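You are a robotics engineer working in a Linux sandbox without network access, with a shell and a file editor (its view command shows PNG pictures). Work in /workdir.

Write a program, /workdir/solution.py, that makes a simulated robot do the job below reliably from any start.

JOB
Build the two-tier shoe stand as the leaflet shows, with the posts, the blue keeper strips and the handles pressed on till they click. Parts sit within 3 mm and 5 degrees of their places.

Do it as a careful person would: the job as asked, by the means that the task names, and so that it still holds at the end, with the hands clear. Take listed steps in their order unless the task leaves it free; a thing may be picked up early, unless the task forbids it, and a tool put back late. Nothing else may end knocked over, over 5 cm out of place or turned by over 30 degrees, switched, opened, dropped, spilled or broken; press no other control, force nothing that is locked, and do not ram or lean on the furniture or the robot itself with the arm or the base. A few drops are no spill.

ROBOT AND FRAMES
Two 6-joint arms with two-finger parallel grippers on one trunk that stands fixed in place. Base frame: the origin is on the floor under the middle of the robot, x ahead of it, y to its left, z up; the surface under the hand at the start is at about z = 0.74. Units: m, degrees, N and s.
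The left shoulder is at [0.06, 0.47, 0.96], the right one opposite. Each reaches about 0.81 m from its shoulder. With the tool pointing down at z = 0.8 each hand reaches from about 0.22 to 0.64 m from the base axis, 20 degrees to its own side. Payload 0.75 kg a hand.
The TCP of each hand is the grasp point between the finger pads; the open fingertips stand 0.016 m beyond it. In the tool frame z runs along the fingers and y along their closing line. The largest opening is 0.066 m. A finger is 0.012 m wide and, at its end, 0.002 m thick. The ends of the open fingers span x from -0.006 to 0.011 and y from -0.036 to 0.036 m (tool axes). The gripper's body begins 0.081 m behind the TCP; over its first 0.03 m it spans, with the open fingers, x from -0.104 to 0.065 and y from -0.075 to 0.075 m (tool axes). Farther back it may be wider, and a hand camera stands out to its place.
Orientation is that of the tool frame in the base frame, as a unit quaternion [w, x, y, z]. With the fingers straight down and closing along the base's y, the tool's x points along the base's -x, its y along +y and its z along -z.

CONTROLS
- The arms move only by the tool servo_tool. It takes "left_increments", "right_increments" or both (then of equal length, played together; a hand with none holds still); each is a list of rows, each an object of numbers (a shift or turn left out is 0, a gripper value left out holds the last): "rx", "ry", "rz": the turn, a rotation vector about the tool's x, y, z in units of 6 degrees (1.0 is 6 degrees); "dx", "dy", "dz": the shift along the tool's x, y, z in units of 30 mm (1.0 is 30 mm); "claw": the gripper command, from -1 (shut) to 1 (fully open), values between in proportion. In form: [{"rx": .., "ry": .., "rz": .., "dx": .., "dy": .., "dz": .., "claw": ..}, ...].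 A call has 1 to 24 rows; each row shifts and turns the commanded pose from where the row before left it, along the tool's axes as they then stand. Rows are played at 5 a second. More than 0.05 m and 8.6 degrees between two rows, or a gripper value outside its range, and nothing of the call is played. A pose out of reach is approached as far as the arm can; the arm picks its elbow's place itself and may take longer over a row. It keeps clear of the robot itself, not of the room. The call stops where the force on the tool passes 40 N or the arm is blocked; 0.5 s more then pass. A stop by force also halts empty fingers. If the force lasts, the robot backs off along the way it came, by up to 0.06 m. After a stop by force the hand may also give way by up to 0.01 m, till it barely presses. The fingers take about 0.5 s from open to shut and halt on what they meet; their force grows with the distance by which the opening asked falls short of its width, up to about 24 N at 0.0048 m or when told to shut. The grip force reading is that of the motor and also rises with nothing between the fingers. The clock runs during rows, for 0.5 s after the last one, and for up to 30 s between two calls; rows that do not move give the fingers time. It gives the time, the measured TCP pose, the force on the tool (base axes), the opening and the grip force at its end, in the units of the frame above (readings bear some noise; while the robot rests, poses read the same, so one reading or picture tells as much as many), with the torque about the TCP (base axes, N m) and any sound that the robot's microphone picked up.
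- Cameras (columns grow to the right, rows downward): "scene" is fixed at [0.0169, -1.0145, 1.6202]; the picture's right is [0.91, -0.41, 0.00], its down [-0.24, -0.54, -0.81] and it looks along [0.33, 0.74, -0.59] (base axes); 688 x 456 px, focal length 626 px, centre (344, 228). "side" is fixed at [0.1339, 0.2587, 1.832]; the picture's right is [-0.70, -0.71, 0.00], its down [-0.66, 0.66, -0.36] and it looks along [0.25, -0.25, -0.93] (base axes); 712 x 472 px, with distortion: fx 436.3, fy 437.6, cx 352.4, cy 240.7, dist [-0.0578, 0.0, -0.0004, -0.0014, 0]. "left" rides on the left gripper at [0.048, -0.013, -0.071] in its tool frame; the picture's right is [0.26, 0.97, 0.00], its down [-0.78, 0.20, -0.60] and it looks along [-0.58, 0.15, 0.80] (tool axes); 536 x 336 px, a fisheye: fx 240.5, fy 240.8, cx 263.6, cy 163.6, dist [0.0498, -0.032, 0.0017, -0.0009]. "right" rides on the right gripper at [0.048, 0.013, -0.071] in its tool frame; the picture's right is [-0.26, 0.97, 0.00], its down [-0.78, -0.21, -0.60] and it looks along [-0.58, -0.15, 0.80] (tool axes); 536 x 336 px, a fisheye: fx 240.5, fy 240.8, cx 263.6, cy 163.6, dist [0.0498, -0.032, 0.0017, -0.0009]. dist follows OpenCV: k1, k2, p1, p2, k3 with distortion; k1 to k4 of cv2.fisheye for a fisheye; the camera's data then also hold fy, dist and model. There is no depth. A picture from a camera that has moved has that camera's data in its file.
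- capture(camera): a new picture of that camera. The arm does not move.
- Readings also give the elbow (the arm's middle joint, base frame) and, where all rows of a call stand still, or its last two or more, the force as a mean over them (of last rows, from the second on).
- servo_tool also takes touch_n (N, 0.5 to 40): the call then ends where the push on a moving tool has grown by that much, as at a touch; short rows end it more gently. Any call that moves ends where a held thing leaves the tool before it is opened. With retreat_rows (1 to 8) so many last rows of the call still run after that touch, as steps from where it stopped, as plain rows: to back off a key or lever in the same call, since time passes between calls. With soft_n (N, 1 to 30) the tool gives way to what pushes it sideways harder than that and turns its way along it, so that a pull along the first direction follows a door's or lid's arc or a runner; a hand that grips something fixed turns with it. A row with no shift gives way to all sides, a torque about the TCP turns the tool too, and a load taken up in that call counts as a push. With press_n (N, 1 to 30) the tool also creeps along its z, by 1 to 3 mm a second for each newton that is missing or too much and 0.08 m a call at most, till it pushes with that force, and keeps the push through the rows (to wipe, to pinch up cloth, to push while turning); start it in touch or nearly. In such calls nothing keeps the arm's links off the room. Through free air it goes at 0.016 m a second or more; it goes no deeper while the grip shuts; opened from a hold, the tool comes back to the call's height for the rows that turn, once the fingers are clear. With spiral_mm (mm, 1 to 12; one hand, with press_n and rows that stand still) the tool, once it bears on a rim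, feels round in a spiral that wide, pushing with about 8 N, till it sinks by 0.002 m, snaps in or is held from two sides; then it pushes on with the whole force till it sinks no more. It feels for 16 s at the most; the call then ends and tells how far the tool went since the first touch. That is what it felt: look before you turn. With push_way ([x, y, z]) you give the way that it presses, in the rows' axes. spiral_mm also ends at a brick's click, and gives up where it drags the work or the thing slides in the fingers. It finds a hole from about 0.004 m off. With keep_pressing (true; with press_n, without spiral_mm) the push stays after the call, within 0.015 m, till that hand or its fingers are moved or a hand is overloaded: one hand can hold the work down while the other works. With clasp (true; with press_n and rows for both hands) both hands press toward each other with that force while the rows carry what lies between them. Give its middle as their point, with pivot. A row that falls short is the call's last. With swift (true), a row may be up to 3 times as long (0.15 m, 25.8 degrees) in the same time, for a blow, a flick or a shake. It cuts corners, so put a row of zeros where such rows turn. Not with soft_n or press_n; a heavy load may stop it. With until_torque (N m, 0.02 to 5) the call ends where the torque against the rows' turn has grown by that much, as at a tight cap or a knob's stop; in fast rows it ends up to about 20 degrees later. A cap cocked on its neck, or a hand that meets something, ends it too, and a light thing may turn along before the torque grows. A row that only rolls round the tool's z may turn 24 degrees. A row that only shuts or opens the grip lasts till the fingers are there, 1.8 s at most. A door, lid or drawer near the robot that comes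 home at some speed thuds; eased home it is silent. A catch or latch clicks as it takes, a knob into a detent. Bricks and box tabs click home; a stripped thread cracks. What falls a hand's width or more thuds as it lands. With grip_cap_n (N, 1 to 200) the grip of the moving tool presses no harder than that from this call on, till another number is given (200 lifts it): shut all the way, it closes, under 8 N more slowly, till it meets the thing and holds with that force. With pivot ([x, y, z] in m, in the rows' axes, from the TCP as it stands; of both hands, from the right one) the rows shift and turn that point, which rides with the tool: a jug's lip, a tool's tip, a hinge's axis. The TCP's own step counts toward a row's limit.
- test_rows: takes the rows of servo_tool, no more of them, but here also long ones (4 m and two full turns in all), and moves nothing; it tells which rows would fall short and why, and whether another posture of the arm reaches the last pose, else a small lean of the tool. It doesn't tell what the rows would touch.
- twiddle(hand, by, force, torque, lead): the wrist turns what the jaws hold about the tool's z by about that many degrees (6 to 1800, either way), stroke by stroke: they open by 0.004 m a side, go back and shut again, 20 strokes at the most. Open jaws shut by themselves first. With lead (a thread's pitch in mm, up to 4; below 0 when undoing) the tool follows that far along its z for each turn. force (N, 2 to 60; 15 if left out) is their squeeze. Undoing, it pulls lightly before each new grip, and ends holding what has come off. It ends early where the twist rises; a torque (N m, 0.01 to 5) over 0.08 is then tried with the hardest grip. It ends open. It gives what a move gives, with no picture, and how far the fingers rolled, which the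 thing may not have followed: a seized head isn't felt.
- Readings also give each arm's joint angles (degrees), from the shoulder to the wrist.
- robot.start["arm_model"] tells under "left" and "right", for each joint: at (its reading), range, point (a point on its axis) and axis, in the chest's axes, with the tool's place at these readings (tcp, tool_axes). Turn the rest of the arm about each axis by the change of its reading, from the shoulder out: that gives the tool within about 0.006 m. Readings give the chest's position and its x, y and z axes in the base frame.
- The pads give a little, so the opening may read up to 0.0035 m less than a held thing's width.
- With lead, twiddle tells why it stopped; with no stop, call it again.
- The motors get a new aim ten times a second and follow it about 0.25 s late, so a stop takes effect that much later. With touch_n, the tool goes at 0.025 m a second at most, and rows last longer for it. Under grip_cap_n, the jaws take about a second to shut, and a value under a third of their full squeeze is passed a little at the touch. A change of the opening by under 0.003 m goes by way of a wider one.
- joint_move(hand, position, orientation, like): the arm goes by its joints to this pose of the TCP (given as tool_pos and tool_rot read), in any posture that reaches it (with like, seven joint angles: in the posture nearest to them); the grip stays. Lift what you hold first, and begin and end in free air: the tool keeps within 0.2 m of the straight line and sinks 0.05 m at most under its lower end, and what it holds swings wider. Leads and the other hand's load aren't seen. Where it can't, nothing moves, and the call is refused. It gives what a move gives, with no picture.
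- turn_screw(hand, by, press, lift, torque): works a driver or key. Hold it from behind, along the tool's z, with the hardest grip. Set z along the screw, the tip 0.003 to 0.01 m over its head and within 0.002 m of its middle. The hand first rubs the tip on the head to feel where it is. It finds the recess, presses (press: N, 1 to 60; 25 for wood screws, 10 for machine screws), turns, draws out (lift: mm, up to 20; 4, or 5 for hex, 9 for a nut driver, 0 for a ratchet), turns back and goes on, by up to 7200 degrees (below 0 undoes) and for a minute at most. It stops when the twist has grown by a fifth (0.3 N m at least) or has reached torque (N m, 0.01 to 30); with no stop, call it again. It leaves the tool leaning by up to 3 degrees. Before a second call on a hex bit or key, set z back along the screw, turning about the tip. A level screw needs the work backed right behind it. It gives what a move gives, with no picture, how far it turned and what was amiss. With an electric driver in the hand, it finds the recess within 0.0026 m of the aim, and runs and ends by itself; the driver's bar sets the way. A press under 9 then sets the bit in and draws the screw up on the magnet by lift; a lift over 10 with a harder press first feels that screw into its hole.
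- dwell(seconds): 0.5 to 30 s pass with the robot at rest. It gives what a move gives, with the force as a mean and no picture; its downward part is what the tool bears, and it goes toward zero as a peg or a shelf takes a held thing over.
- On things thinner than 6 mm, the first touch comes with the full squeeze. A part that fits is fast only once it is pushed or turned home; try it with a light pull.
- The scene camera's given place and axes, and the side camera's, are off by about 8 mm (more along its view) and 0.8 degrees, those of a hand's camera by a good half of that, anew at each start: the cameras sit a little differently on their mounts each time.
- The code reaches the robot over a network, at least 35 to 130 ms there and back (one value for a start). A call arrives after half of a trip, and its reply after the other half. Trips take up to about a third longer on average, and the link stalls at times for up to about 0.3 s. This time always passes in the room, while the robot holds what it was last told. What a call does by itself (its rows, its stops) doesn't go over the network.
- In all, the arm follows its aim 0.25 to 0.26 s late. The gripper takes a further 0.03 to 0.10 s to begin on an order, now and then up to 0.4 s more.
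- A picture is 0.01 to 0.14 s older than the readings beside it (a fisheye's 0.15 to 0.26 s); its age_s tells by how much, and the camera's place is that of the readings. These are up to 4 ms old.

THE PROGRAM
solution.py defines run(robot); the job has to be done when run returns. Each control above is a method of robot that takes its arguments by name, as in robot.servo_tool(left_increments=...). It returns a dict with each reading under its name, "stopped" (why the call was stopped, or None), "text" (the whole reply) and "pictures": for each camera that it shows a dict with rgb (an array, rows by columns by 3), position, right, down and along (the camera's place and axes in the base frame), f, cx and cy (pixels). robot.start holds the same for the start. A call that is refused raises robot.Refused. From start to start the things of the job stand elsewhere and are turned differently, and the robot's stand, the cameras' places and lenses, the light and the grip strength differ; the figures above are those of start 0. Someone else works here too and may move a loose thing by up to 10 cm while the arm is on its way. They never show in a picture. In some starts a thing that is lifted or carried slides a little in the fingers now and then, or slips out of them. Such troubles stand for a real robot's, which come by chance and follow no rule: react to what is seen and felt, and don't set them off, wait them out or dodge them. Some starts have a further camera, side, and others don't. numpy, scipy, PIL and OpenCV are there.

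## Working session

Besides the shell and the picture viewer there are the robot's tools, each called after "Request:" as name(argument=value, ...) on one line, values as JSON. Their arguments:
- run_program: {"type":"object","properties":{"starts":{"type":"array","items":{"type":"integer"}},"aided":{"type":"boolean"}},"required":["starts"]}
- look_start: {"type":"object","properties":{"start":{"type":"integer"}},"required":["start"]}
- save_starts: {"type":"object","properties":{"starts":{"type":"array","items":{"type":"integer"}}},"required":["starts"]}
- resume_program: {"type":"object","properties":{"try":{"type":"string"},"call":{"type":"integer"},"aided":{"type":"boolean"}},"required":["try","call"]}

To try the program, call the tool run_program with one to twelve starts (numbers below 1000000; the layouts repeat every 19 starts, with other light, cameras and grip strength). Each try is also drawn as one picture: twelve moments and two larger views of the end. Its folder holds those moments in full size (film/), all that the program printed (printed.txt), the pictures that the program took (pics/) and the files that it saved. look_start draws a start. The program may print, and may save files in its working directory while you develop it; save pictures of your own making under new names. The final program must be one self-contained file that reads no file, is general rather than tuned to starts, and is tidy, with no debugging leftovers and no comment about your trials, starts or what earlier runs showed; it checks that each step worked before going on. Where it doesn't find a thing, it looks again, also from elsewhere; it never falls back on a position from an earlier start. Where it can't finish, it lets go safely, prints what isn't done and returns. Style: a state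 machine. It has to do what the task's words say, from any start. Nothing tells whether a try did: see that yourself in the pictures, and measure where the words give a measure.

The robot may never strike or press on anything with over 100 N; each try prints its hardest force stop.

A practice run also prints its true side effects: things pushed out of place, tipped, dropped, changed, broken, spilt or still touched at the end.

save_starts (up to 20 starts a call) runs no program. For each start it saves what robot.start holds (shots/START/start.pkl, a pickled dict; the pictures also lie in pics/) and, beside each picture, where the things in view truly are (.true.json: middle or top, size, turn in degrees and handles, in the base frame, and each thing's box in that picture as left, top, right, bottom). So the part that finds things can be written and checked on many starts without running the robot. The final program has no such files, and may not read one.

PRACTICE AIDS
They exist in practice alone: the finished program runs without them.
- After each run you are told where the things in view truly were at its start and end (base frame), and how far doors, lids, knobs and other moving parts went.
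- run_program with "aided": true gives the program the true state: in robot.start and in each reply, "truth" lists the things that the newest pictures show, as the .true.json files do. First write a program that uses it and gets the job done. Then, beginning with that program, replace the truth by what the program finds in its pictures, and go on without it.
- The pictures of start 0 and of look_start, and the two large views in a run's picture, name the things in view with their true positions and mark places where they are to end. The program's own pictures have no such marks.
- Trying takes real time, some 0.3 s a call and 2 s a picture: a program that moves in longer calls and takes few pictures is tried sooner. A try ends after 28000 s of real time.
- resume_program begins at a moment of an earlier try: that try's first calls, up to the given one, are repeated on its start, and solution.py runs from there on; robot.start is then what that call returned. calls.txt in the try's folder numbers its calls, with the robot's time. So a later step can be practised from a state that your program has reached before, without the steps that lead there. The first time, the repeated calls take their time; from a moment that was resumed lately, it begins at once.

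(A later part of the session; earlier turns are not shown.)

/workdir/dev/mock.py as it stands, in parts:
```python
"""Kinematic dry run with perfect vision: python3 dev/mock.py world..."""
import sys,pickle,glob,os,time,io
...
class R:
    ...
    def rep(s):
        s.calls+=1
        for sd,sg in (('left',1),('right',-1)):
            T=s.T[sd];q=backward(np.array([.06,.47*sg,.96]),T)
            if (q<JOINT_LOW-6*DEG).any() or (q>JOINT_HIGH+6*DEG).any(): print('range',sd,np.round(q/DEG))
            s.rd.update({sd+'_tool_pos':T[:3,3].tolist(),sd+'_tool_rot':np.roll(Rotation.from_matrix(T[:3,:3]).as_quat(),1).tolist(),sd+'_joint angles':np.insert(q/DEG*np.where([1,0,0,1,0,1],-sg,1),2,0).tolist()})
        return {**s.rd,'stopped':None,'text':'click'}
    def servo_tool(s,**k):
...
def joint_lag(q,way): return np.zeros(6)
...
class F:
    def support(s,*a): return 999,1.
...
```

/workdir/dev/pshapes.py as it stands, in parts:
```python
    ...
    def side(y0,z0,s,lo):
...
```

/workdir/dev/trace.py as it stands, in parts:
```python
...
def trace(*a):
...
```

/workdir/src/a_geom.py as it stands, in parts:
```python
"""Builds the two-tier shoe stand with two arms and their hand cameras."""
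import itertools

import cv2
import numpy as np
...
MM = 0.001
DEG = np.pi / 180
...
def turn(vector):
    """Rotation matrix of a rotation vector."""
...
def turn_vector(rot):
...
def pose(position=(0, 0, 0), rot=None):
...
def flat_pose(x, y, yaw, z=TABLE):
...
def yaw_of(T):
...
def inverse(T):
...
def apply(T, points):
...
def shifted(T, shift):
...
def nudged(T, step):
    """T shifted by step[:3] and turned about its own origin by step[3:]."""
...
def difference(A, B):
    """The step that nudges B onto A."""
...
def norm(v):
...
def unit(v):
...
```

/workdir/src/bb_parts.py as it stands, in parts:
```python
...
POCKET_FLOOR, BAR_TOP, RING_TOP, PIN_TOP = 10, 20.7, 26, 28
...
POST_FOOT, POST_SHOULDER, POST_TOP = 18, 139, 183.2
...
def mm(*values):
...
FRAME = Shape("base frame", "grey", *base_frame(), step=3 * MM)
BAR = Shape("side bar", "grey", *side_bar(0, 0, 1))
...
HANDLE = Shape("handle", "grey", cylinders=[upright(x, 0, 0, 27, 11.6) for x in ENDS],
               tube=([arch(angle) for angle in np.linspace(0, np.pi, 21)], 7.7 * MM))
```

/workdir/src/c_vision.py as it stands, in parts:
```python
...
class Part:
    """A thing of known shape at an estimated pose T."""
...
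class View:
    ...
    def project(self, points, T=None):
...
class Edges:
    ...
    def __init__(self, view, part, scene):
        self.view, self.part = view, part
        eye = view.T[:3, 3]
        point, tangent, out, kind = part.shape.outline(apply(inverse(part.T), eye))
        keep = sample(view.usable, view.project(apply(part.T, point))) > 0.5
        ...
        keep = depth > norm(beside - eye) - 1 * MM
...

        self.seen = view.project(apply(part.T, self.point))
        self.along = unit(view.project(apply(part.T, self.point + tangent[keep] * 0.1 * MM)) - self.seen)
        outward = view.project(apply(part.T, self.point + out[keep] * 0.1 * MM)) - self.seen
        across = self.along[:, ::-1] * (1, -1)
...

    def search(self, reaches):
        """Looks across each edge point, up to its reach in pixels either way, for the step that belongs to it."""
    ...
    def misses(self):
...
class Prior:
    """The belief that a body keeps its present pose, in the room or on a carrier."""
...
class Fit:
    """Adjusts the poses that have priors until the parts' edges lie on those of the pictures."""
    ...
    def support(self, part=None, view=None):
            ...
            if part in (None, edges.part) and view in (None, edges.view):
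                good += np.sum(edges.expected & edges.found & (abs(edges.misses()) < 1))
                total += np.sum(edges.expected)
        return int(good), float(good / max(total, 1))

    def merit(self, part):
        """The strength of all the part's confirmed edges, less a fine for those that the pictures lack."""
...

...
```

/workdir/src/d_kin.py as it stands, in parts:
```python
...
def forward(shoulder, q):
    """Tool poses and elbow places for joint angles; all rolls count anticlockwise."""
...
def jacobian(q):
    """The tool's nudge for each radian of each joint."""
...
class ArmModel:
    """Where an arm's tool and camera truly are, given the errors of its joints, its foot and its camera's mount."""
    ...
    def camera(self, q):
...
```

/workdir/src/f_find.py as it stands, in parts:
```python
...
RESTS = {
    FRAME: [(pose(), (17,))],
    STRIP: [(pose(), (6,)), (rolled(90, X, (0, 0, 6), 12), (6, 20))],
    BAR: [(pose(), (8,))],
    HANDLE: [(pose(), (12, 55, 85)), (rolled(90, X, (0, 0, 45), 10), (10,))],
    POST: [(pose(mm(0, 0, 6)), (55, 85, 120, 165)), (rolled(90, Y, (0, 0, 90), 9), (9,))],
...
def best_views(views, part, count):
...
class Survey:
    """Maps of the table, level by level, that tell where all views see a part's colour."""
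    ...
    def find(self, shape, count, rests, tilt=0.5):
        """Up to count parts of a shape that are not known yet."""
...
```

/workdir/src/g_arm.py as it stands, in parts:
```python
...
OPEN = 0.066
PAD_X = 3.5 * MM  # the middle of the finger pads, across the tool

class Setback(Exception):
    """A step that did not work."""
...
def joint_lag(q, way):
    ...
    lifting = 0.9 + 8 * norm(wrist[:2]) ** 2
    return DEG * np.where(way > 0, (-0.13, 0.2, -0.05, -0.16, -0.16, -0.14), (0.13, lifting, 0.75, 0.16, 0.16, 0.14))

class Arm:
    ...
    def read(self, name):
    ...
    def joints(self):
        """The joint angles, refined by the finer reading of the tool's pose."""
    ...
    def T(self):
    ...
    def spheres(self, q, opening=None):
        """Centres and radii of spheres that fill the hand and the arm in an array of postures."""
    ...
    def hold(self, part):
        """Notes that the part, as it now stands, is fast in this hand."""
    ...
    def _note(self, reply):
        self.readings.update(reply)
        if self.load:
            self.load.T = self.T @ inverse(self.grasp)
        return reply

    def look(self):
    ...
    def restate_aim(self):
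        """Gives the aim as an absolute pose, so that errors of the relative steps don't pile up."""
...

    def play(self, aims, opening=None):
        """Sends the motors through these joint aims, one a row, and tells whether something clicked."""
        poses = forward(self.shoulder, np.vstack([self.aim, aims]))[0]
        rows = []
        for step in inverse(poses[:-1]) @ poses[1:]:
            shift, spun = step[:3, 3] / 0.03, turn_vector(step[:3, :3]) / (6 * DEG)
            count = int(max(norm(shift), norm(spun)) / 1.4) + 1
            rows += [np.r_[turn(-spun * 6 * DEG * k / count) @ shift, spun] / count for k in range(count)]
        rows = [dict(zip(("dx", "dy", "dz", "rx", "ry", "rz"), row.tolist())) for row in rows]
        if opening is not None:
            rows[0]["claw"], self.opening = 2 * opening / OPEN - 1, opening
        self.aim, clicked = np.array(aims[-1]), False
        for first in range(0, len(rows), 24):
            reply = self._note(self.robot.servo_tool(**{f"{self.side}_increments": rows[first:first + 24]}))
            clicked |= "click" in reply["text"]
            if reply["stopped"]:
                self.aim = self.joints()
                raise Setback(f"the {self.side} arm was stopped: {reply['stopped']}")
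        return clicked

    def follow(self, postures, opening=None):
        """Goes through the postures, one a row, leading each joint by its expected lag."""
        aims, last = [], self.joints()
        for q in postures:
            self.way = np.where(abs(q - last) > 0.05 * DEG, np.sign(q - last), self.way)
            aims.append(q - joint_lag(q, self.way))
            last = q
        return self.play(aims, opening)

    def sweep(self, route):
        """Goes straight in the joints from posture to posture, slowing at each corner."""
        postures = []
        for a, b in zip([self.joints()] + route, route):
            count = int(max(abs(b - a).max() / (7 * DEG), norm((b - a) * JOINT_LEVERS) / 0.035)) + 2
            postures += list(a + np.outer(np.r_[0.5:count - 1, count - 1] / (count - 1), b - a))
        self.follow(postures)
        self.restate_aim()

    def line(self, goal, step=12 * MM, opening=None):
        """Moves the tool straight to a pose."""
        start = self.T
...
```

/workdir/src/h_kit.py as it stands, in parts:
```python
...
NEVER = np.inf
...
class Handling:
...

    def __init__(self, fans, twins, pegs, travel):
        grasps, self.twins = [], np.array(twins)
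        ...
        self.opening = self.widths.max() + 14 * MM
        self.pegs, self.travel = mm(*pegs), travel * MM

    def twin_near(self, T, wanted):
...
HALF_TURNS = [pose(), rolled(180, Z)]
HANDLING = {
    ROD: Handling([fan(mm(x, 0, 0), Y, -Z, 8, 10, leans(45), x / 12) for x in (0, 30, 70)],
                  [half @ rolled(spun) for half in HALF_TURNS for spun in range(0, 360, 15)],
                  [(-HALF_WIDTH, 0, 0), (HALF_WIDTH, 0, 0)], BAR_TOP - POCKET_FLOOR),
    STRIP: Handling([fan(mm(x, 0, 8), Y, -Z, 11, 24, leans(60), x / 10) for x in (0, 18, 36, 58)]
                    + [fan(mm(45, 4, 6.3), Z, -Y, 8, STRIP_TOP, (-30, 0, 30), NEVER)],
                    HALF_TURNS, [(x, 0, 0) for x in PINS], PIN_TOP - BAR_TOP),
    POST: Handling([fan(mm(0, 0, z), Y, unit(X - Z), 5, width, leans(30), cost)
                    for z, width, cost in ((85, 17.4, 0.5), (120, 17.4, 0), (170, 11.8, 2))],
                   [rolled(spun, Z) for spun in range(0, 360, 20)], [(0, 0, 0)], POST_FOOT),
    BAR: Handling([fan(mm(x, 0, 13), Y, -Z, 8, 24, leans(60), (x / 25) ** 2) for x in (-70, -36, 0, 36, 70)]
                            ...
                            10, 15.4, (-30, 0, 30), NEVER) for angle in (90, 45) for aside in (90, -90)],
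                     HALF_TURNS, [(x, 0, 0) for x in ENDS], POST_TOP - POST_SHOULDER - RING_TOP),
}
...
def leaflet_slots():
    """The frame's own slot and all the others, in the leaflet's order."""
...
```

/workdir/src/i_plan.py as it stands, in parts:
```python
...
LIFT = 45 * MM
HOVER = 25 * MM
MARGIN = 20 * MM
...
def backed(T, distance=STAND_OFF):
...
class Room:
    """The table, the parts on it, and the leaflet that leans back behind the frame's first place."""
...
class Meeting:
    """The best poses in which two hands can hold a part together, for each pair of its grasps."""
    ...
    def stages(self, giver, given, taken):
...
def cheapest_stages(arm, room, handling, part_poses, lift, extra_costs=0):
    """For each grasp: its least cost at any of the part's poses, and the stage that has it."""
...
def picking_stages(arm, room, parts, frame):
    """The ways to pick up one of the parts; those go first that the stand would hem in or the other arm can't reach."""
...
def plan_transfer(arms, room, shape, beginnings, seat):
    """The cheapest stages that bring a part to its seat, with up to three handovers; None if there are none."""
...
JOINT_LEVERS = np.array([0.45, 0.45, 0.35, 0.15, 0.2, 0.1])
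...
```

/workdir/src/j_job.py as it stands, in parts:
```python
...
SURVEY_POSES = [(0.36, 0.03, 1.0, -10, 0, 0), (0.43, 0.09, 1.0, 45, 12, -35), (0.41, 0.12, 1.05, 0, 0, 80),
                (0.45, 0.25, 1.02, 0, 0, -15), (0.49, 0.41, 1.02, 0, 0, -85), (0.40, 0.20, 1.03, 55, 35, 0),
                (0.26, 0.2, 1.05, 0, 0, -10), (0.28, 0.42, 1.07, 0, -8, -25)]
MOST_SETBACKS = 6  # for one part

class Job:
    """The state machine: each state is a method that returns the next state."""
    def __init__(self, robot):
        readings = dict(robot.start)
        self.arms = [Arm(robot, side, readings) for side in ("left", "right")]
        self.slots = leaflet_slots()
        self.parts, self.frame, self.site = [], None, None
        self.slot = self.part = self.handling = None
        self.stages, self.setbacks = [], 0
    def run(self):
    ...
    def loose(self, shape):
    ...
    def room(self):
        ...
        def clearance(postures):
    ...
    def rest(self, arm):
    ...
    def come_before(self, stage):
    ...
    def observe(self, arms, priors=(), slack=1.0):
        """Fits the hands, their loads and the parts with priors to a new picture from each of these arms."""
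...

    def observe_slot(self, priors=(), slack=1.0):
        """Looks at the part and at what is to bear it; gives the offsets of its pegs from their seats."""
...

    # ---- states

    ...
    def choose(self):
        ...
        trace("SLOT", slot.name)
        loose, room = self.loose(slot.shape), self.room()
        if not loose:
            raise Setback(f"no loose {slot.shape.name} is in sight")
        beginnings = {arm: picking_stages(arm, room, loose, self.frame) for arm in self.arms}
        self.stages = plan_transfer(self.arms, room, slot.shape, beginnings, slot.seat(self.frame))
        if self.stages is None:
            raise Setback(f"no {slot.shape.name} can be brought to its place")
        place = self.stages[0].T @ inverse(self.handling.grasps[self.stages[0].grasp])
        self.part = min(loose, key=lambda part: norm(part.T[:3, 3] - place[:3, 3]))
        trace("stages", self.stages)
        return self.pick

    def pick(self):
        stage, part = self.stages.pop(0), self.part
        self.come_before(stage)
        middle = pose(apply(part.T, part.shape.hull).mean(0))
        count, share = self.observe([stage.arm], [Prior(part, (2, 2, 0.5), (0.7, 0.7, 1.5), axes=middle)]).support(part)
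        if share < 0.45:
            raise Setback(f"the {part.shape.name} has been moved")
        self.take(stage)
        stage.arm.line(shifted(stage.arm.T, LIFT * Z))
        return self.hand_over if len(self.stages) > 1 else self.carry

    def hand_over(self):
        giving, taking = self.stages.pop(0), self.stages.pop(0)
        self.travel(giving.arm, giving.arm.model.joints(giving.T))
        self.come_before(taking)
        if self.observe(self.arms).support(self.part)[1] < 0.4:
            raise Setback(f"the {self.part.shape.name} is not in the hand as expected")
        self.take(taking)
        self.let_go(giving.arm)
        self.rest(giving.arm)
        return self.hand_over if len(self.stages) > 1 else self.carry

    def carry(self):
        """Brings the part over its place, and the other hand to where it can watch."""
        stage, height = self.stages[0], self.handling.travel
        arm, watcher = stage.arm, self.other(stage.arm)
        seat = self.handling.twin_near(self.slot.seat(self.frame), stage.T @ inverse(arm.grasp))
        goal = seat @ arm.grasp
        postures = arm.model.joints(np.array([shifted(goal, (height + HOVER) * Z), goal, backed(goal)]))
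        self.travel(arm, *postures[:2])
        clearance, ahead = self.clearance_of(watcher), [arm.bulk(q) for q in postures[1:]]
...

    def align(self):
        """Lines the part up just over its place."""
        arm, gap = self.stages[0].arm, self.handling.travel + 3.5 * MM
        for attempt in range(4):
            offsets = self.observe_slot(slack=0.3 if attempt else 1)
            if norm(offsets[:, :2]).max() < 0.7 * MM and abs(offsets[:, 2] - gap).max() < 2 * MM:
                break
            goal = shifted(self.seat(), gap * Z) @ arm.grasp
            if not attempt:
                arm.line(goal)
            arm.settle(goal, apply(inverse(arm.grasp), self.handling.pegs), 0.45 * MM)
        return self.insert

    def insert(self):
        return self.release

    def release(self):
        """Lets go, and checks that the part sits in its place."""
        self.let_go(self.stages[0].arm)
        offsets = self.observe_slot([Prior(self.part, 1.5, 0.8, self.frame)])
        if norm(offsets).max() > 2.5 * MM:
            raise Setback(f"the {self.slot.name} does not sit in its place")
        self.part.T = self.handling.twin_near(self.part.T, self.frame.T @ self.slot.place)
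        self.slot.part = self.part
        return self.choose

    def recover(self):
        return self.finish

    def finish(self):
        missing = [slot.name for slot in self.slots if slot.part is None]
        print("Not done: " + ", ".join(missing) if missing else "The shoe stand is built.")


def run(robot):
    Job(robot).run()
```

View /workdir/v/m.png

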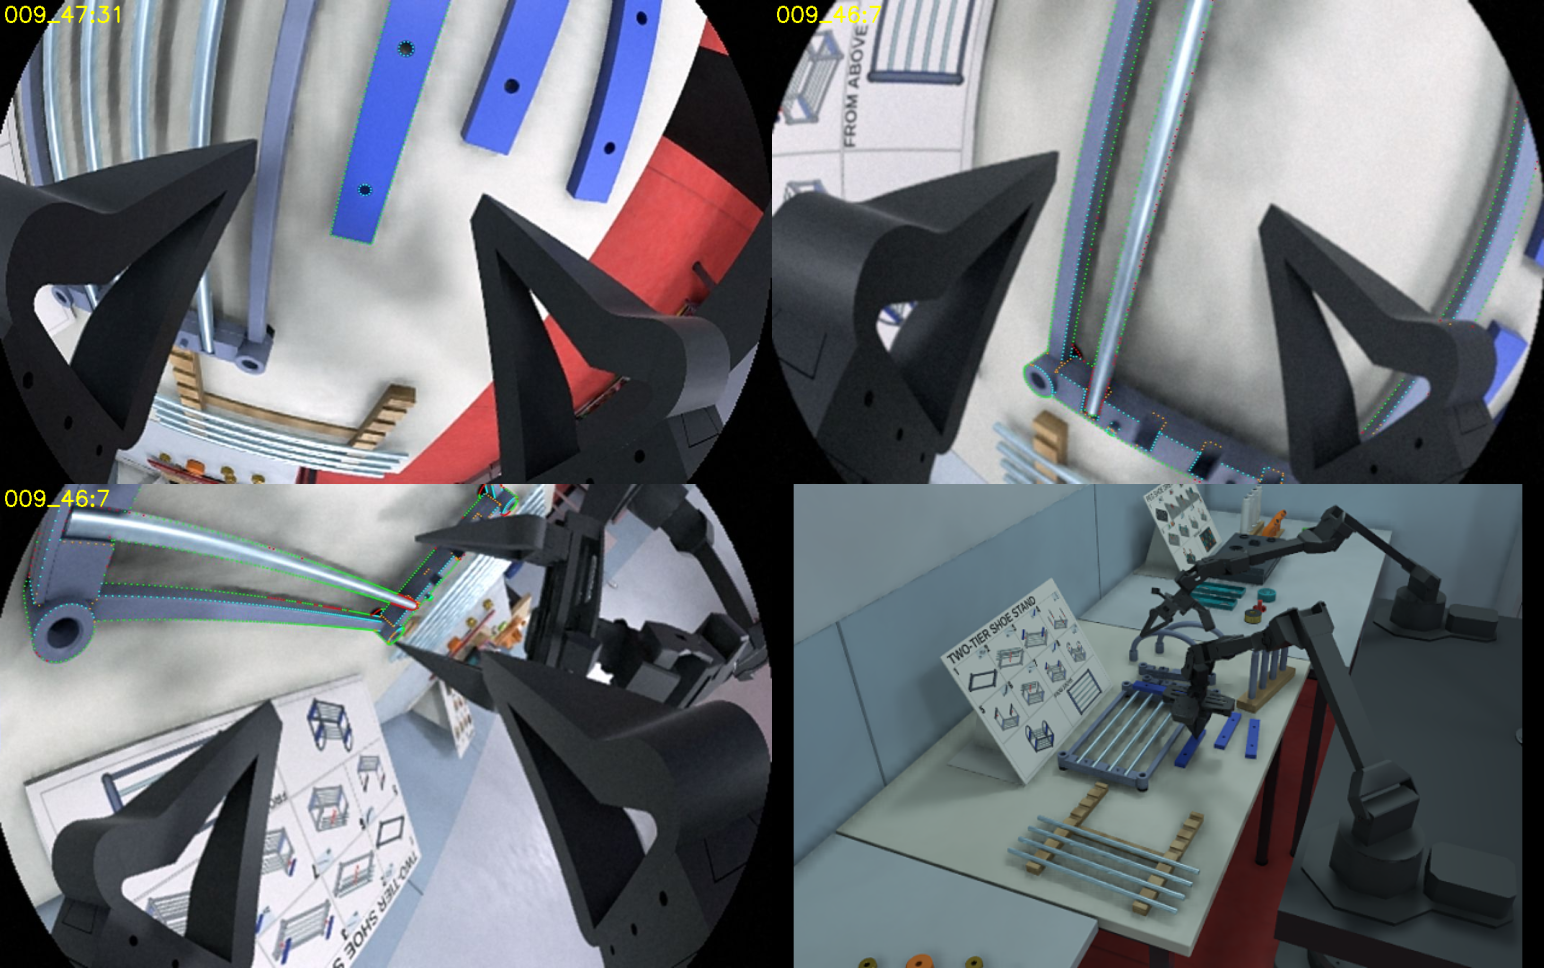

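```bash
cd /workdir; python3 - <<'E'
import re
def sub(p,pairs):
    s=open(p).read()
    for a,b in pairs:
        assert a in s,(p,a)
        s=s.replace(a,b)
    open(p,'w').write(s)
sub('src/c_vision.py',[("""        self.along = unit(view.project(apply(part.T, self.point + tangent[keep] * 0.1 * MM)) - self.seen)
""","""        onward = view.project(apply(part.T, self.point + tangent[keep] * part.shape.step / 25)) - self.seen
        self.along, self.size = unit(onward), np.minimum(25 * norm(onward) / 1.5, 1)
"""),
("""                good += np.sum(edges.expected & edges.found & (abs(edges.misses()) < 1))
                total += np.sum(edges.expected)
""","""                good += edges.size @ (edges.expected & edges.found & (abs(edges.misses()) < 1))
                total += edges.size @ edges.expected
""")])
s=open('src/g_arm.py').read()
i=s.index("    def play(self");s=s[:i]+'''    def play(self, aims, opening=None):
        """Sends the motors through these joint aims, one a row."""
        poses = forward(self.shoulder, np.vstack([self.aim, aims]))[0]
        rows = []
        for step in inverse(poses[:-1]) @ poses[1:]:
            shift, spun = step[:3, 3] / 0.03, turn_vector(step[:3, :3]) / (6 * DEG)
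            count = int(max(norm(shift), norm(spun)) / 1.4) + 1
            rows += [np.r_[turn(-spun * 6 * DEG * k / count) @ shift, spun] / count for k in range(count)]
        rows = [dict(zip(("dx", "dy", "dz", "rx", "ry", "rz"), row.tolist())) for row in rows]
        if opening is not None:
            rows[0]["claw"], self.opening = 2 * opening / OPEN - 1, opening
        self.aim = np.array(aims[-1])
        for first in range(0, len(rows), 24):
            reply = self._note(self.robot.servo_tool(**{f"{self.side}_increments": rows[first:first + 24]}))
            if reply["stopped"]:
                self.aim = self.joints()
                raise Setback(f"the {self.side} arm was stopped: {reply['stopped']}")

    def follow(self, postures):
        """Goes through the postures, one a row, leading each joint by its expected lag."""
        aims, last = [], self.joints()
        for q in postures:
            moved = abs(q - last) > 0.04 * DEG
            self.way, last = np.where(moved, np.sign(q - last), self.way), np.where(moved, q, last)
            aims.append(q - joint_lag(q, self.way))
        self.play(aims)

    def sweep(self, route):
        """Goes straight in the joints from posture to posture, slowing at each corner."""
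        postures = []
        for a, b in zip([self.joints()] + route, route):
            count = int(max(abs(b - a).max() / (7 * DEG), norm((b - a) * JOINT_LEVERS) / 0.035)) + 1
            postures += list(a + np.outer(np.r_[0.5:count, count] / count, b - a))
        self.follow(postures)
        self.restate_aim()

    def line(self, goal, step=10 * MM):
        """Moves the tool straight to a pose, slowing toward the end."""
        start = self.T
        change = difference(goal, start)
        count = int(max(norm(change[:3]) / step, norm(change[3:]) / (4 * DEG))) + 3
        shares = 1 - np.linspace(1, 0, count + 1)[1:] ** 1.8
        self.follow(self.model.joints(np.array([nudged(start, change * share) for share in shares])))

    def lower(self, goal, step=3 * MM):
        """Steps over a pose that lies nearly straight below, and goes slowly down to it."""
        height = max(self.T[2, 3] - goal[2, 3], 0)
        heights = np.linspace(height, 0, int(height / step) + 3)[1:]
        self.follow(self.model.joints(np.array([shifted(goal, h * Z) for h in heights])))

    def press(self, goal, newtons):
        """Leads the joints beyond a pose so that the tool presses straight down there."""
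        q = self.model.joints(goal)
        torques = -newtons * jacobian(q)[2]
        self.way = np.where(abs(torques) > 0.3, np.sign(torques), self.way)
        self.play(np.linspace(self.aim, q - joint_lag(q, self.way) + GIVE * torques, 4)[1:])

    def set_opening(self, opening):
        """Opens or shuts the fingers, with the arm eased so that it pushes no way."""
        q = self.joints()
        self.play([q - (joint_lag(q, self.way) + joint_lag(q, -self.way)) / 2] * 3, opening)
        self.opening = max(opening, float(self.read("grip_width")))


'''
s=s.replace("(-0.13, 0.2, -0.05,","(-0.13, 0.25, -0.05,")
s=s.replace("PAD_X = 3.5 * MM","GIVE = np.array([0.2, 0.2, 0.18, 0.5, 0.5, 0.5]) * DEG  # how far each joint yields to one newton metre\nPAD_X = 3.5 * MM")
s=s.replace('''        self.readings.update(reply)
''','''        self.readings.update(reply)
        for heard in re.findall(r"heard: (.*)", reply.get("text", "")):
            self.readings["sounds"] += re.findall(r"snap|click|pop", heard)
            trace("heard", heard)
''')
open('src/g_arm.py','w').write(s)
sub('src/a_geom.py',[("import itertools\n","import itertools\nimport re\n")])
sub('src/h_kit.py',[("def __init__(self, fans, twins, pegs, travel):","def __init__(self, fans, twins, pegs, travel, snaps=False):"),
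("self.pegs, self.travel = mm(*pegs), travel * MM","self.pegs, self.travel, self.snaps = mm(*pegs), travel * MM, snaps"),
("PIN_TOP - BAR_TOP)","PIN_TOP - BAR_TOP, snaps=True)"),("[(0, 0, 0)], POST_FOOT)","[(0, 0, 0)], POST_FOOT, snaps=True)"),("POST_SHOULDER - RING_TOP)","POST_SHOULDER - RING_TOP, snaps=True)")])
s=open('src/j_job.py').read()
s=s.replace("readings = dict(robot.start)","readings = dict(robot.start, sounds=[])")
s=s.replace("self.slots = leaflet_slots()","self.slots, self.sounds = leaflet_slots(), readings[\"sounds\"]")
i=s.index("    def observe_slot");j=s.index("    # ---- states")
s=s[:i]+'''    def square_up(self):
        """Puts the fitted parts where the drawing has them on the frame."""
        for slot in self.slots[1:]:
            if slot.part:
                slot.part.T = self.frame.T @ slot.place

    def observe_slot(self, priors=(), slack=1.0):
        """Looks at the part and at what is to bear it."""
        self.square_up()
        bases = dict.fromkeys(base.part for base in self.slot.bases if base.part is not self.frame)
        stand = [Prior(self.frame, (2, 2, 0.05), (0.02, 0.02, 0.6))] + [Prior(base, 0.4, 0.25, self.frame) for base in bases]
        fit = self.observe(self.arms, stand + list(priors), slack)
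        for part in (self.frame, self.part):
            if fit.support(part)[1] < 0.45:
                raise Setback(f"the {part.shape.name} is not where it was expected")
        trace("pegs", np.round(self.peg_offsets() / MM, 1).tolist())

    def seat(self):
        return self.handling.twin_near(self.slot.seat(self.frame), self.part.T)

    def peg_offsets(self):
        return apply(self.part.T, self.handling.pegs) - apply(self.seat(), self.handling.pegs)

    def snapped(self):
        return bool(self.sounds) and self.sounds[-1] != "pop"

    def take(self, stage):
        """Goes in on the part from the stand-off and shuts the fingers on it."""
        arm, grasp = stage.arm, self.handling.grasps[stage.grasp]
        goal = self.handling.twin_near(self.part.T, stage.T @ inverse(grasp)) @ grasp
        arm.set_opening(self.handling.opening)
        arm.line(goal)
        trace("reached", np.round(difference(arm.T, goal)[:3] / MM, 1))
        if norm(difference(arm.T, goal)[:3]) > 5 * MM:
            raise Setback(f"the {arm.side} hand met something on its way to the {self.part.shape.name}")
        arm.set_opening(0)
        trace("width", arm.opening, np.round(difference(arm.T, goal)[:3] / MM, 1))
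        if not -4 * MM < arm.opening - self.handling.widths[stage.grasp] < 2.5 * MM:
            raise Setback(f"the {arm.side} hand did not get hold of the {self.part.shape.name}")
        closing = arm.T[:3, 1]
        self.part.T = shifted(self.part.T, closing * (closing @ difference(arm.T, goal)[:3]))
        arm.hold(self.part)
        self.held = stage

    def let_go(self, arm):
        arm.load = None
        arm.set_opening(min(max(self.handling.opening, arm.opening + 8 * MM), OPEN))
        arm.line(backed(arm.T))
        arm.set_opening(OPEN)

'''+s[j:]
s=s.replace("self.slot = self.part = self.handling = None","self.slot = self.part = self.handling = self.held = None")
i=s.index("        loose, room = self.loose(slot.shape), self.room()");j=s.index("    def pick(")
s=s[:i]+'''        loose, room = self.loose(slot.shape), self.room()
        if not loose:
            raise Setback(f"no loose {slot.shape.name} is in sight")
        if self.held:
            beginnings = {arm: [(0 if (arm, k) == (self.held.arm, self.held.grasp) else NEVER, [self.held])
                                for k in range(len(self.handling.grasps))] for arm in self.arms}
        else:
            beginnings = {arm: picking_stages(arm, room, loose, self.frame) for arm in self.arms}
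        self.stages = plan_transfer(self.arms, room, slot.shape, beginnings, slot.seat(self.frame))
        if self.stages is None:
            raise Setback(f"no {slot.shape.name} can be brought to its place")
        trace("stages", self.stages)
        return self.onward if self.held else self.pick

'''+s[j:]
i=s.index("    def pick(");j=s.index("    def carry(")
s=s[:i]+'''    def pick(self):
        """Looks at the part once more from close by, grips it and lifts it."""
        stage = self.stages[0]
        place = stage.T @ inverse(self.handling.grasps[stage.grasp])
        self.part = part = min(self.loose(self.slot.shape), key=lambda part: norm(part.T[:3, 3] - place[:3, 3]))
        self.come_before(stage)
        middle = pose(apply(part.T, part.shape.hull).mean(0))
        fit = self.observe([stage.arm], [Prior(part, (2, 2, 0.5), (0.7, 0.7, 1.5), axes=middle)])
        if fit.support(part)[1] < 0.45:
            raise Setback(f"the {part.shape.name} has been moved")
        self.take(stage)
        stage.arm.line(shifted(stage.arm.T, LIFT * Z))
        return self.onward

    def onward(self):
        self.stages.pop(0)
        return self.hand_over if len(self.stages) > 1 else self.carry

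    def hand_over(self):
        giving, taking = self.stages.pop(0), self.stages[0]
        self.travel(giving.arm, giving.arm.model.joints(giving.T))
        self.come_before(taking)
        if self.observe(self.arms).support(self.part)[1] < 0.45:
            raise Setback(f"the {self.part.shape.name} is not in the hand as expected")
        self.take(taking)
        self.let_go(giving.arm)
        self.rest(giving.arm)
        return self.onward

'''+s[j:]
i=s.index("    def align(");j=s.index("def run(robot)")
s=s[:i]+'''    def align(self):
        """Measures how the part sits in the hand and brings it just over its place."""
        arm = self.held.arm
        self.observe_slot()
        arm.line(shifted(self.seat(), (self.handling.travel + GAP) * Z) @ arm.grasp)
        return self.insert

    def insert(self):
        """Lowers the part until its pegs have entered; where they land on a rim, it lifts and tries a little aside."""
        arm, travel, aside = self.held.arm, self.handling.travel, 0 * X
        self.sounds.clear()
        for attempt in range(7):
            self.observe_slot(slack=0.6 if attempt else 0.3)
            goal = shifted(self.seat(), aside) @ arm.grasp
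            arm.lower(shifted(goal, max(travel - 11 * MM, 0) * Z))
            offset = self.peg_offsets().mean(0)
            trace("lowered", np.round(offset / MM, 1), arm.read("contact_force"))
            if offset[2] < max(travel - 11 * MM, 0) + 3 * MM:
                return self.press
            arm.line(shifted(goal, (travel + 2 * GAP) * Z))
            aside = 0.5 * (aside - offset) * (1, 1, 0) + 0.25 * MM * attempt * turn(Z * 2.4 * attempt) @ X
        raise Setback(f"the {self.slot.name} does not go in")

    def press(self):
        """Pushes the part home, harder and harder if it is to click."""
        arm = self.held.arm
        goal = self.seat() @ arm.grasp
        if self.handling.travel > 11 * MM:
            arm.lower(goal, 4 * MM)
        for newtons in (5, 10, 16, 24) if self.handling.snaps else (2, 5, 9):
            if self.snapped() if self.handling.snaps else self.peg_offsets()[:, 2].mean() < 1.5 * MM:
                return self.release
            arm.press(goal, newtons)
            trace("pressed", newtons, np.round(self.peg_offsets().mean(0) / MM, 1), arm.read("contact_force"))
        if self.snapped():
            return self.release
        self.observe_slot()
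        raise Setback(f"the {self.slot.name} does not go home")

    def release(self):
        """Lets go, and checks that the part sits in its place."""
        arm, self.held = self.held.arm, None
        self.let_go(arm)
        self.part.T = self.seat()
        self.observe_slot([Prior(self.part, 1.5, 0.6, self.frame)])
        offsets = self.peg_offsets()
        if norm(offsets.mean(0)) > 3 * MM or self.handling.snaps and not self.snapped():
            raise Setback(f"the {self.slot.name} does not sit fast in its place")
        self.slot.part = self.part
        self.square_up()
        return self.choose

    def recover(self):
        """Frees the hands from whatever went wrong."""
        if self.held and self.held.arm.read("grip_width") < 4 * MM:
            self.held = None
        for arm in self.arms:
            if self.held and arm is self.held.arm:
                arm.line(shifted(arm.T, np.clip(self.handling.travel + HOVER - self.peg_offsets()[:, 2].min(), 0, 0.07) * Z))
            elif arm.opening < OPEN:
                self.let_go(arm)
        return self.look_again if self.frame else self.survey

    def look_again(self):
        """Looks over the table with the free hands until the frame and all loose parts are accounted for."""
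        sought = self.part.T[:3, 3] if self.part else self.frame.T[:3, 3]
        lookouts = [(arm, arm.posture(*place)) for arm in self.arms if not arm.load for place in SURVEY_POSES]
        lookouts.sort(key=lambda lookout: norm(apply(lookout[0].model.camera(lookout[1]), (0, -0.08, 0.35)) - sought))
        views = []
        for arm, posture in lookouts:
            if self.room().clearance(arm.spheres(posture)) > MARGIN:
                with contextlib.suppress(Setback):
                    self.travel(arm, posture)
                    views.append(arm.look())
                    if len(views) in (5, 9) and self.take_stock(views):
                        return self.choose
        self.take_stock(views)
        return self.choose

    def take_stock(self, views):
        """Refits the parts that the views show, searches for the missing ones, and tells whether all are known."""
        def gone(part):
            trial = Part(part.shape, part.T)
            fit = Fit([(view, trial) for view in best_views(views, part, 4)], [Prior(trial, (2, 2, 0.3), (0.1, 0.1, 1))],
                      [other for other in self.parts if other is not part])
            count, share = fit.support(trial)
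            trace("stock", part.shape.name, count, round(share, 2))
            if count > 60 and share > 0.55:
                part.T = trial.T
            return share < 0.45 and (fit.in_sight(trial) > 40 or part is self.part)

        if gone(self.frame):
            found = Survey(views).find(FRAME, 1, RESTS[FRAME], 0.05)
            if not found:
                return False
            self.frame.T = max(found[0].T @ HALF_TURNS, key=lambda T: T[0, 0])
        self.frame.T = flat_pose(*self.frame.T[:2, 3], yaw_of(self.frame.T))
        self.square_up()
        loads = [arm.load for arm in self.arms]
        lost = [part for shape in HANDLING for part in self.loose(shape) if part not in loads and gone(part)]
        survey = Survey(views, [part for part in self.parts if part not in lost])
        for shape in HANDLING:
            missing = sum(slot.shape is shape for slot in self.slots) - sum(part.shape is shape for part in survey.known)
            if missing > 0:
                survey.find(shape, missing, RESTS[shape], 1.5)
        self.parts = survey.known
        trace("known", len(self.parts))
        return len(self.parts) >= len(self.slots)

    def finish(self):
        """Takes the hands away and reports."""
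        for arm in self.arms:
            with contextlib.suppress(Setback):
                self.rest(arm)
        missing = [slot.name for slot in self.slots if slot.part is None]
        print("Not done: " + ", ".join(missing) if missing else "The shoe stand is built.")


'''+s[j:]
s=s.replace("MOST_SETBACKS = 6","GAP = 6 * MM  # between a part and its place, for the last look\nMOST_SETBACKS = 6")
open('src/j_job.py','w').write(s)
sub('src/a_geom.py',[("import itertools\n","import contextlib\nimport itertools\n")])
sub('src/c_vision.py',[('''    def merit(self''','''    def in_sight(self, part):
        return sum(edges.size @ edges.expected for edges in self.edges if edges.part is part)

    def merit(self''')])
sub('dev/mock.py',[("""def insert(self):
    a=self.stages[0].arm;a.line(self.seat()@a.grasp);return self.release
Job.insert=insert
""","Job.look_again=lambda s:s.finish\n"),("'text':'click'","'text':'heard: snap'")])
E
export OMP_NUM_THREADS=1 OPENBLAS_NUM_THREADS=1; python3 - <<'E'
import pickle
for s in (40,46,45,42,51,48,52,47):
    log,notes=pickle.load(open(f'/workdir/runs/009_start{s}/log.pkl','rb'))
    pickle.dump((None,notes[0][2]['parts']),open(f'/workdir/dev/world{s}.pkl','wb'))
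E
(timeout 550 python3 dev/mock.py 48 47 23 25 45 30 > /tmp/m1.txt 2>&1 &  timeout 550 python3 dev/mock.py 51 34 42 40 46 52 > /tmp/m2.txt 2>&1; wait); cat /tmp/m1.txt /tmp/m2.txt
```

```text
Setback: no side bar can be brought to its place
Not done: right side bar, upper rod 1, upper rod 2, upper rod 3, upper rod 4, upper right keeper strip, upper left keeper strip, left handle, right handle
48 rows 1794 calls 237 cpu 22
Setback: the right arm finds no free way
Not done: right handle
47 rows 2985 calls 387 cpu 61
Setback: no side bar can be brought to its place
Not done: right side bar, upper rod 1, upper rod 2, upper rod 3, upper rod 4, upper right keeper strip, upper left keeper strip, left handle, right handle
23 rows 1619 calls 217 cpu 30
The shoe stand is built.
25 rows 2991 calls 397 cpu 69
Setback: no side bar can be brought to its place
Not done: right side bar, upper rod 1, upper rod 2, upper rod 3, upper rod 4, upper right keeper strip, upper left keeper strip, left handle, right handle
45 rows 1635 calls 232 cpu 28
The shoe stand is built.
30 rows 3019 calls 388 cpu 87
Setback: the right arm finds no free way
Not done: left side bar, right side bar, upper rod 1, upper rod 2, upper rod 3, upper rod 4, upper right keeper strip, upper left keeper strip, left handle, right handle
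51 rows 1553 calls 213 cpu 47
The shoe stand is built.
34 rows 3207 calls 404 cpu 78
Setback: no side bar can be brought to its place
Not done: right side bar, upper rod 1, upper rod 2, upper rod 3, upper rod 4, upper right keeper strip, upper left keeper strip, left handle, right handle
42 rows 1623 calls 217 cpu 27
Setback: the right arm finds no free way
Not done: left side bar, right side bar, upper rod 1, upper rod 2, upper rod 3, upper rod 4, upper right keeper strip, upper left keeper strip, left handle, right handle
40 rows 1404 calls 193 cpu 40
The shoe stand is built.
46 rows 2939 calls 387 cpu 105
Setback: no side bar can be brought to its place
Not done: right side bar, upper rod 1, upper rod 2, upper rod 3, upper rod 4, upper right keeper strip, upper left keeper strip, left handle, right handle
52 rows 1842 calls 232 cpu 36
```

```bash
cd /workdir; cat > /tmp/tp.py <<'E'
exec(open('/workdir/dev/env.py').read())
class FA(Arm):
    def __init__(s,side):
        s.side=side;s.sign=1 if side=='left' else -1;s.shoulder=np.array([.06,.47*s.sign,.96]);s.model=ArmModel(s.shoulder,pose());s.opening=OPEN
arms=[FA('left'),FA('right')]
def trace(*a): global LAST;LAST=a
for st in map(int,sys.argv[2:]):
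    ms,ps=pickle.load(open(f'/workdir/dev/world{st}.pkl','rb'))
    SH={s.name:s for s in RESTS};parts=[Part(SH[n],T) for n,T in ps];frame=[p for p in parts if p.shape is FRAME][0]
    slots=leaflet_slots();slots[0].part=frame;print(st,frame.T[:2,3],[(np.round((inverse(frame.T)@p.T)[:2,3]/MM).tolist(),round(yaw_of(p.T)/DEG)) for p in parts if p.shape in (BAR,HANDLE)])
    for slot in slots[1:]:
        t0=time.time();room=Room(parts,frame.T);h=HANDLING[slot.shape]
        loose=[p for p in parts if p.shape is slot.shape and all(s.part is not p for s in slots)];seat=slot.seat(frame);pl=None
        if re.search(sys.argv[1],slot.name):
            beg={a:picking_stages(a,room,loose,frame) for a in arms}
            pl=plan_transfer(arms,room,slot.shape,beg,seat)
            def d(s):
                G=h.grasps[s.grasp];c=apply(G,(PAD_X,0,.007))/MM
                return f"{s.arm.side[0]}({c[0]:.0f},{c[2]:.0f} {np.degrees(np.arcsin(G[0,2])):.0f}/{np.degrees(np.arccos(-s.T[2,2])):.0f}{'v' if s.T[2,0]<0 else '^'})"
            print(f'  {slot.name:26s}',LAST[1],' '.join(map(d,pl)) if pl else None,'%.1fs'%(time.time()-t0))
            if not pl:
                print('   picks',[d(s[0]) for a in arms for c,s in beg[a] if c<NEVER][:12]);print('   ends',[d(s[0]) for a in arms for (c,s),f in zip(cheapest_stages(a,room,h,[seat],h.travel+HOVER),h.fitting_costs) if c+f<NEVER][:12])
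                print('   meet',np.isfinite(Meeting(arms,room,slot.shape).table).sum())
        p=min(loose,key=lambda p:norm(p.T[:3,3]-(pl[0].T@inverse(h.grasps[pl[0].grasp]))[:3,3])) if pl else loose[0]
        p.T=seat;slot.part=p
E
export OMP_NUM_THREADS=1 OPENBLAS_NUM_THREADS=1; python3 /tmp/tp.py bar 48 45 42 52
```

```text
48 [0.626 0.106] [([23.0, -357.0], -170), ([76.0, -431.0], -171), ([36.0, -289.0], -180), ([35.0, -210.0], 178)]
  left side bar              10.13 r(70,14 -30/30v) r(70,14 -30/30v) l(-1,14 45/45^) l(-1,14 45/45^) 1.7s
  right side bar             inf None 0.0s
   picks []
   ends ['l(71,14 -60/60^)', 'l(71,14 -60/60v)', 'r(37,14 -60/60^)', 'r(37,14 -60/60v)', 'r(71,14 -45/45^)', 'r(71,14 -45/45v)', 'r(71,14 -60/60^)', 'r(71,14 -60/60v)']
   meet 4688
45 [0.538 0.105] [([-59.0, -343.0], -4), ([-7.0, -449.0], -1), ([-29.0, -223.0], 167), ([-44.0, -295.0], 179)]
  left side bar              20.82 r(0,14 0/0^) r(0,14 0/45^) l(-69,11 30/52v) l(-69,11 30/30v) r(69,11 -30/30v) r(69,11 -30/52v) l(-0,14 15/47v) l(-0,14 15/15v) 2.9s
  right side bar             inf None 0.0s
   picks []
   ends ['r(0,14 -30/30^)', 'r(1,14 -45/45^)', 'r(37,14 -30/30^)', 'r(37,14 -30/30v)', 'r(37,14 -45/45^)', 'r(37,14 -45/45v)', 'r(37,14 -60/60^)', 'r(37,14 -60/60v)', 'r(70,14 -15/15^)', 'r(70,14 -15/15v)', 'r(70,14 -30/30^)', 'r(70,14 -30/30v)']
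   meet 5400
42 [0.51  0.176] [([8.0, -394.0], 178), ([18.0, -466.0], -178), ([37.0, -236.0], 164), ([-34.0, -329.0], -177)]
  left side bar              10.5 r(71,14 -45/45v) r(71,14 -45/45v) l(-0,14 30/30^) l(-0,14 30/30^) 2.6s
  right side bar             inf None 0.0s
   picks []
   ends ['l(1,14 -45/45^)', 'l(37,14 -30/30^)', 'l(37,14 -45/45^)', 'l(37,14 -45/45v)', 'l(37,14 -60/60^)', 'l(37,14 -60/60v)', 'l(70,14 -30/30^)', 'l(70,14 -30/30v)', 'l(71,14 -45/45^)', 'l(71,14 -45/45v)', 'l(71,14 -60/60^)', 'l(71,14 -60/60v)']
   meet 5013
52 [ 0.505 -0.019] [([-3.0, -345.0], -7), ([-36.0, -425.0], 4), ([14.0, -208.0], -178), ([-41.0, -276.0], -173)]
  left side bar              10.79 r(70,14 -15/15^) r(70,14 -15/15^) l(-1,14 45/45^) l(-1,14 45/45^) 3.7s
  right side bar             inf None 0.1s
   picks []
   ends ['r(-70,14 -15/15^)', 'r(-70,14 -30/30^)', 'r(-70,14 -30/30v)', 'r(-69,14 -45/45v)', 'r(-36,14 -15/15^)', 'r(-36,14 -15/15v)', 'r(-36,14 -30/30^)', 'r(-36,14 -30/30v)', 'r(0,14 0/0^)', 'r(0,14 0/0^)', 'r(0,14 -15/15^)', 'r(0,14 -15/15v)']
   meet 4643
```

```bash
cd /workdir; ls; wc -l src/*.py dev/*; cat dev/build.sh
```

```text
__pycache__
dev
pics
runs
shots
solution.py
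src
start0
v
      96 src/a_geom.py
     109 src/b_shapes.py
      53 src/bb_parts.py
     283 src/c_vision.py
      86 src/d_kin.py
      64 src/e_calib.py
     153 src/f_find.py
     194 src/g_arm.py
     101 src/h_kit.py
     212 src/i_plan.py
     356 src/j_job.py
      40 dev/basic.py
       1 dev/build.sh
      31 dev/dimfit.py
      24 dev/env.py
      38 dev/kin.py
       2 dev/layouts.py
      19 dev/logs.py
      45 dev/mock.py
      15 dev/models005.pkl
      13 dev/mont.py
      13 dev/ov.py
      18 dev/plot.py
      27 dev/pshapes.py
  165945 dev/res.pkl
      34 dev/tail.py
       2 dev/tr.sh
      37 dev/trace.py
       6 dev/world22.pkl
       7 dev/world23.pkl
       8 dev/world25.pkl
       6 dev/world28.pkl
       4 dev/world30.pkl
       9 dev/world34.pkl
       3 dev/world40.pkl
      11 dev/world42.pkl
       6 dev/world45.pkl
       8 dev/world46.pkl
       9 dev/world47.pkl
       9 dev/world48.pkl
      10 dev/world51.pkl
       9 dev/world52.pkl
  168116 total
cd /workdir; cat src/*.py dev/trace.py ${1:-/tmp/exp.py} dev/tail.py > solution.py; python3 -m py_compile solution.py
```

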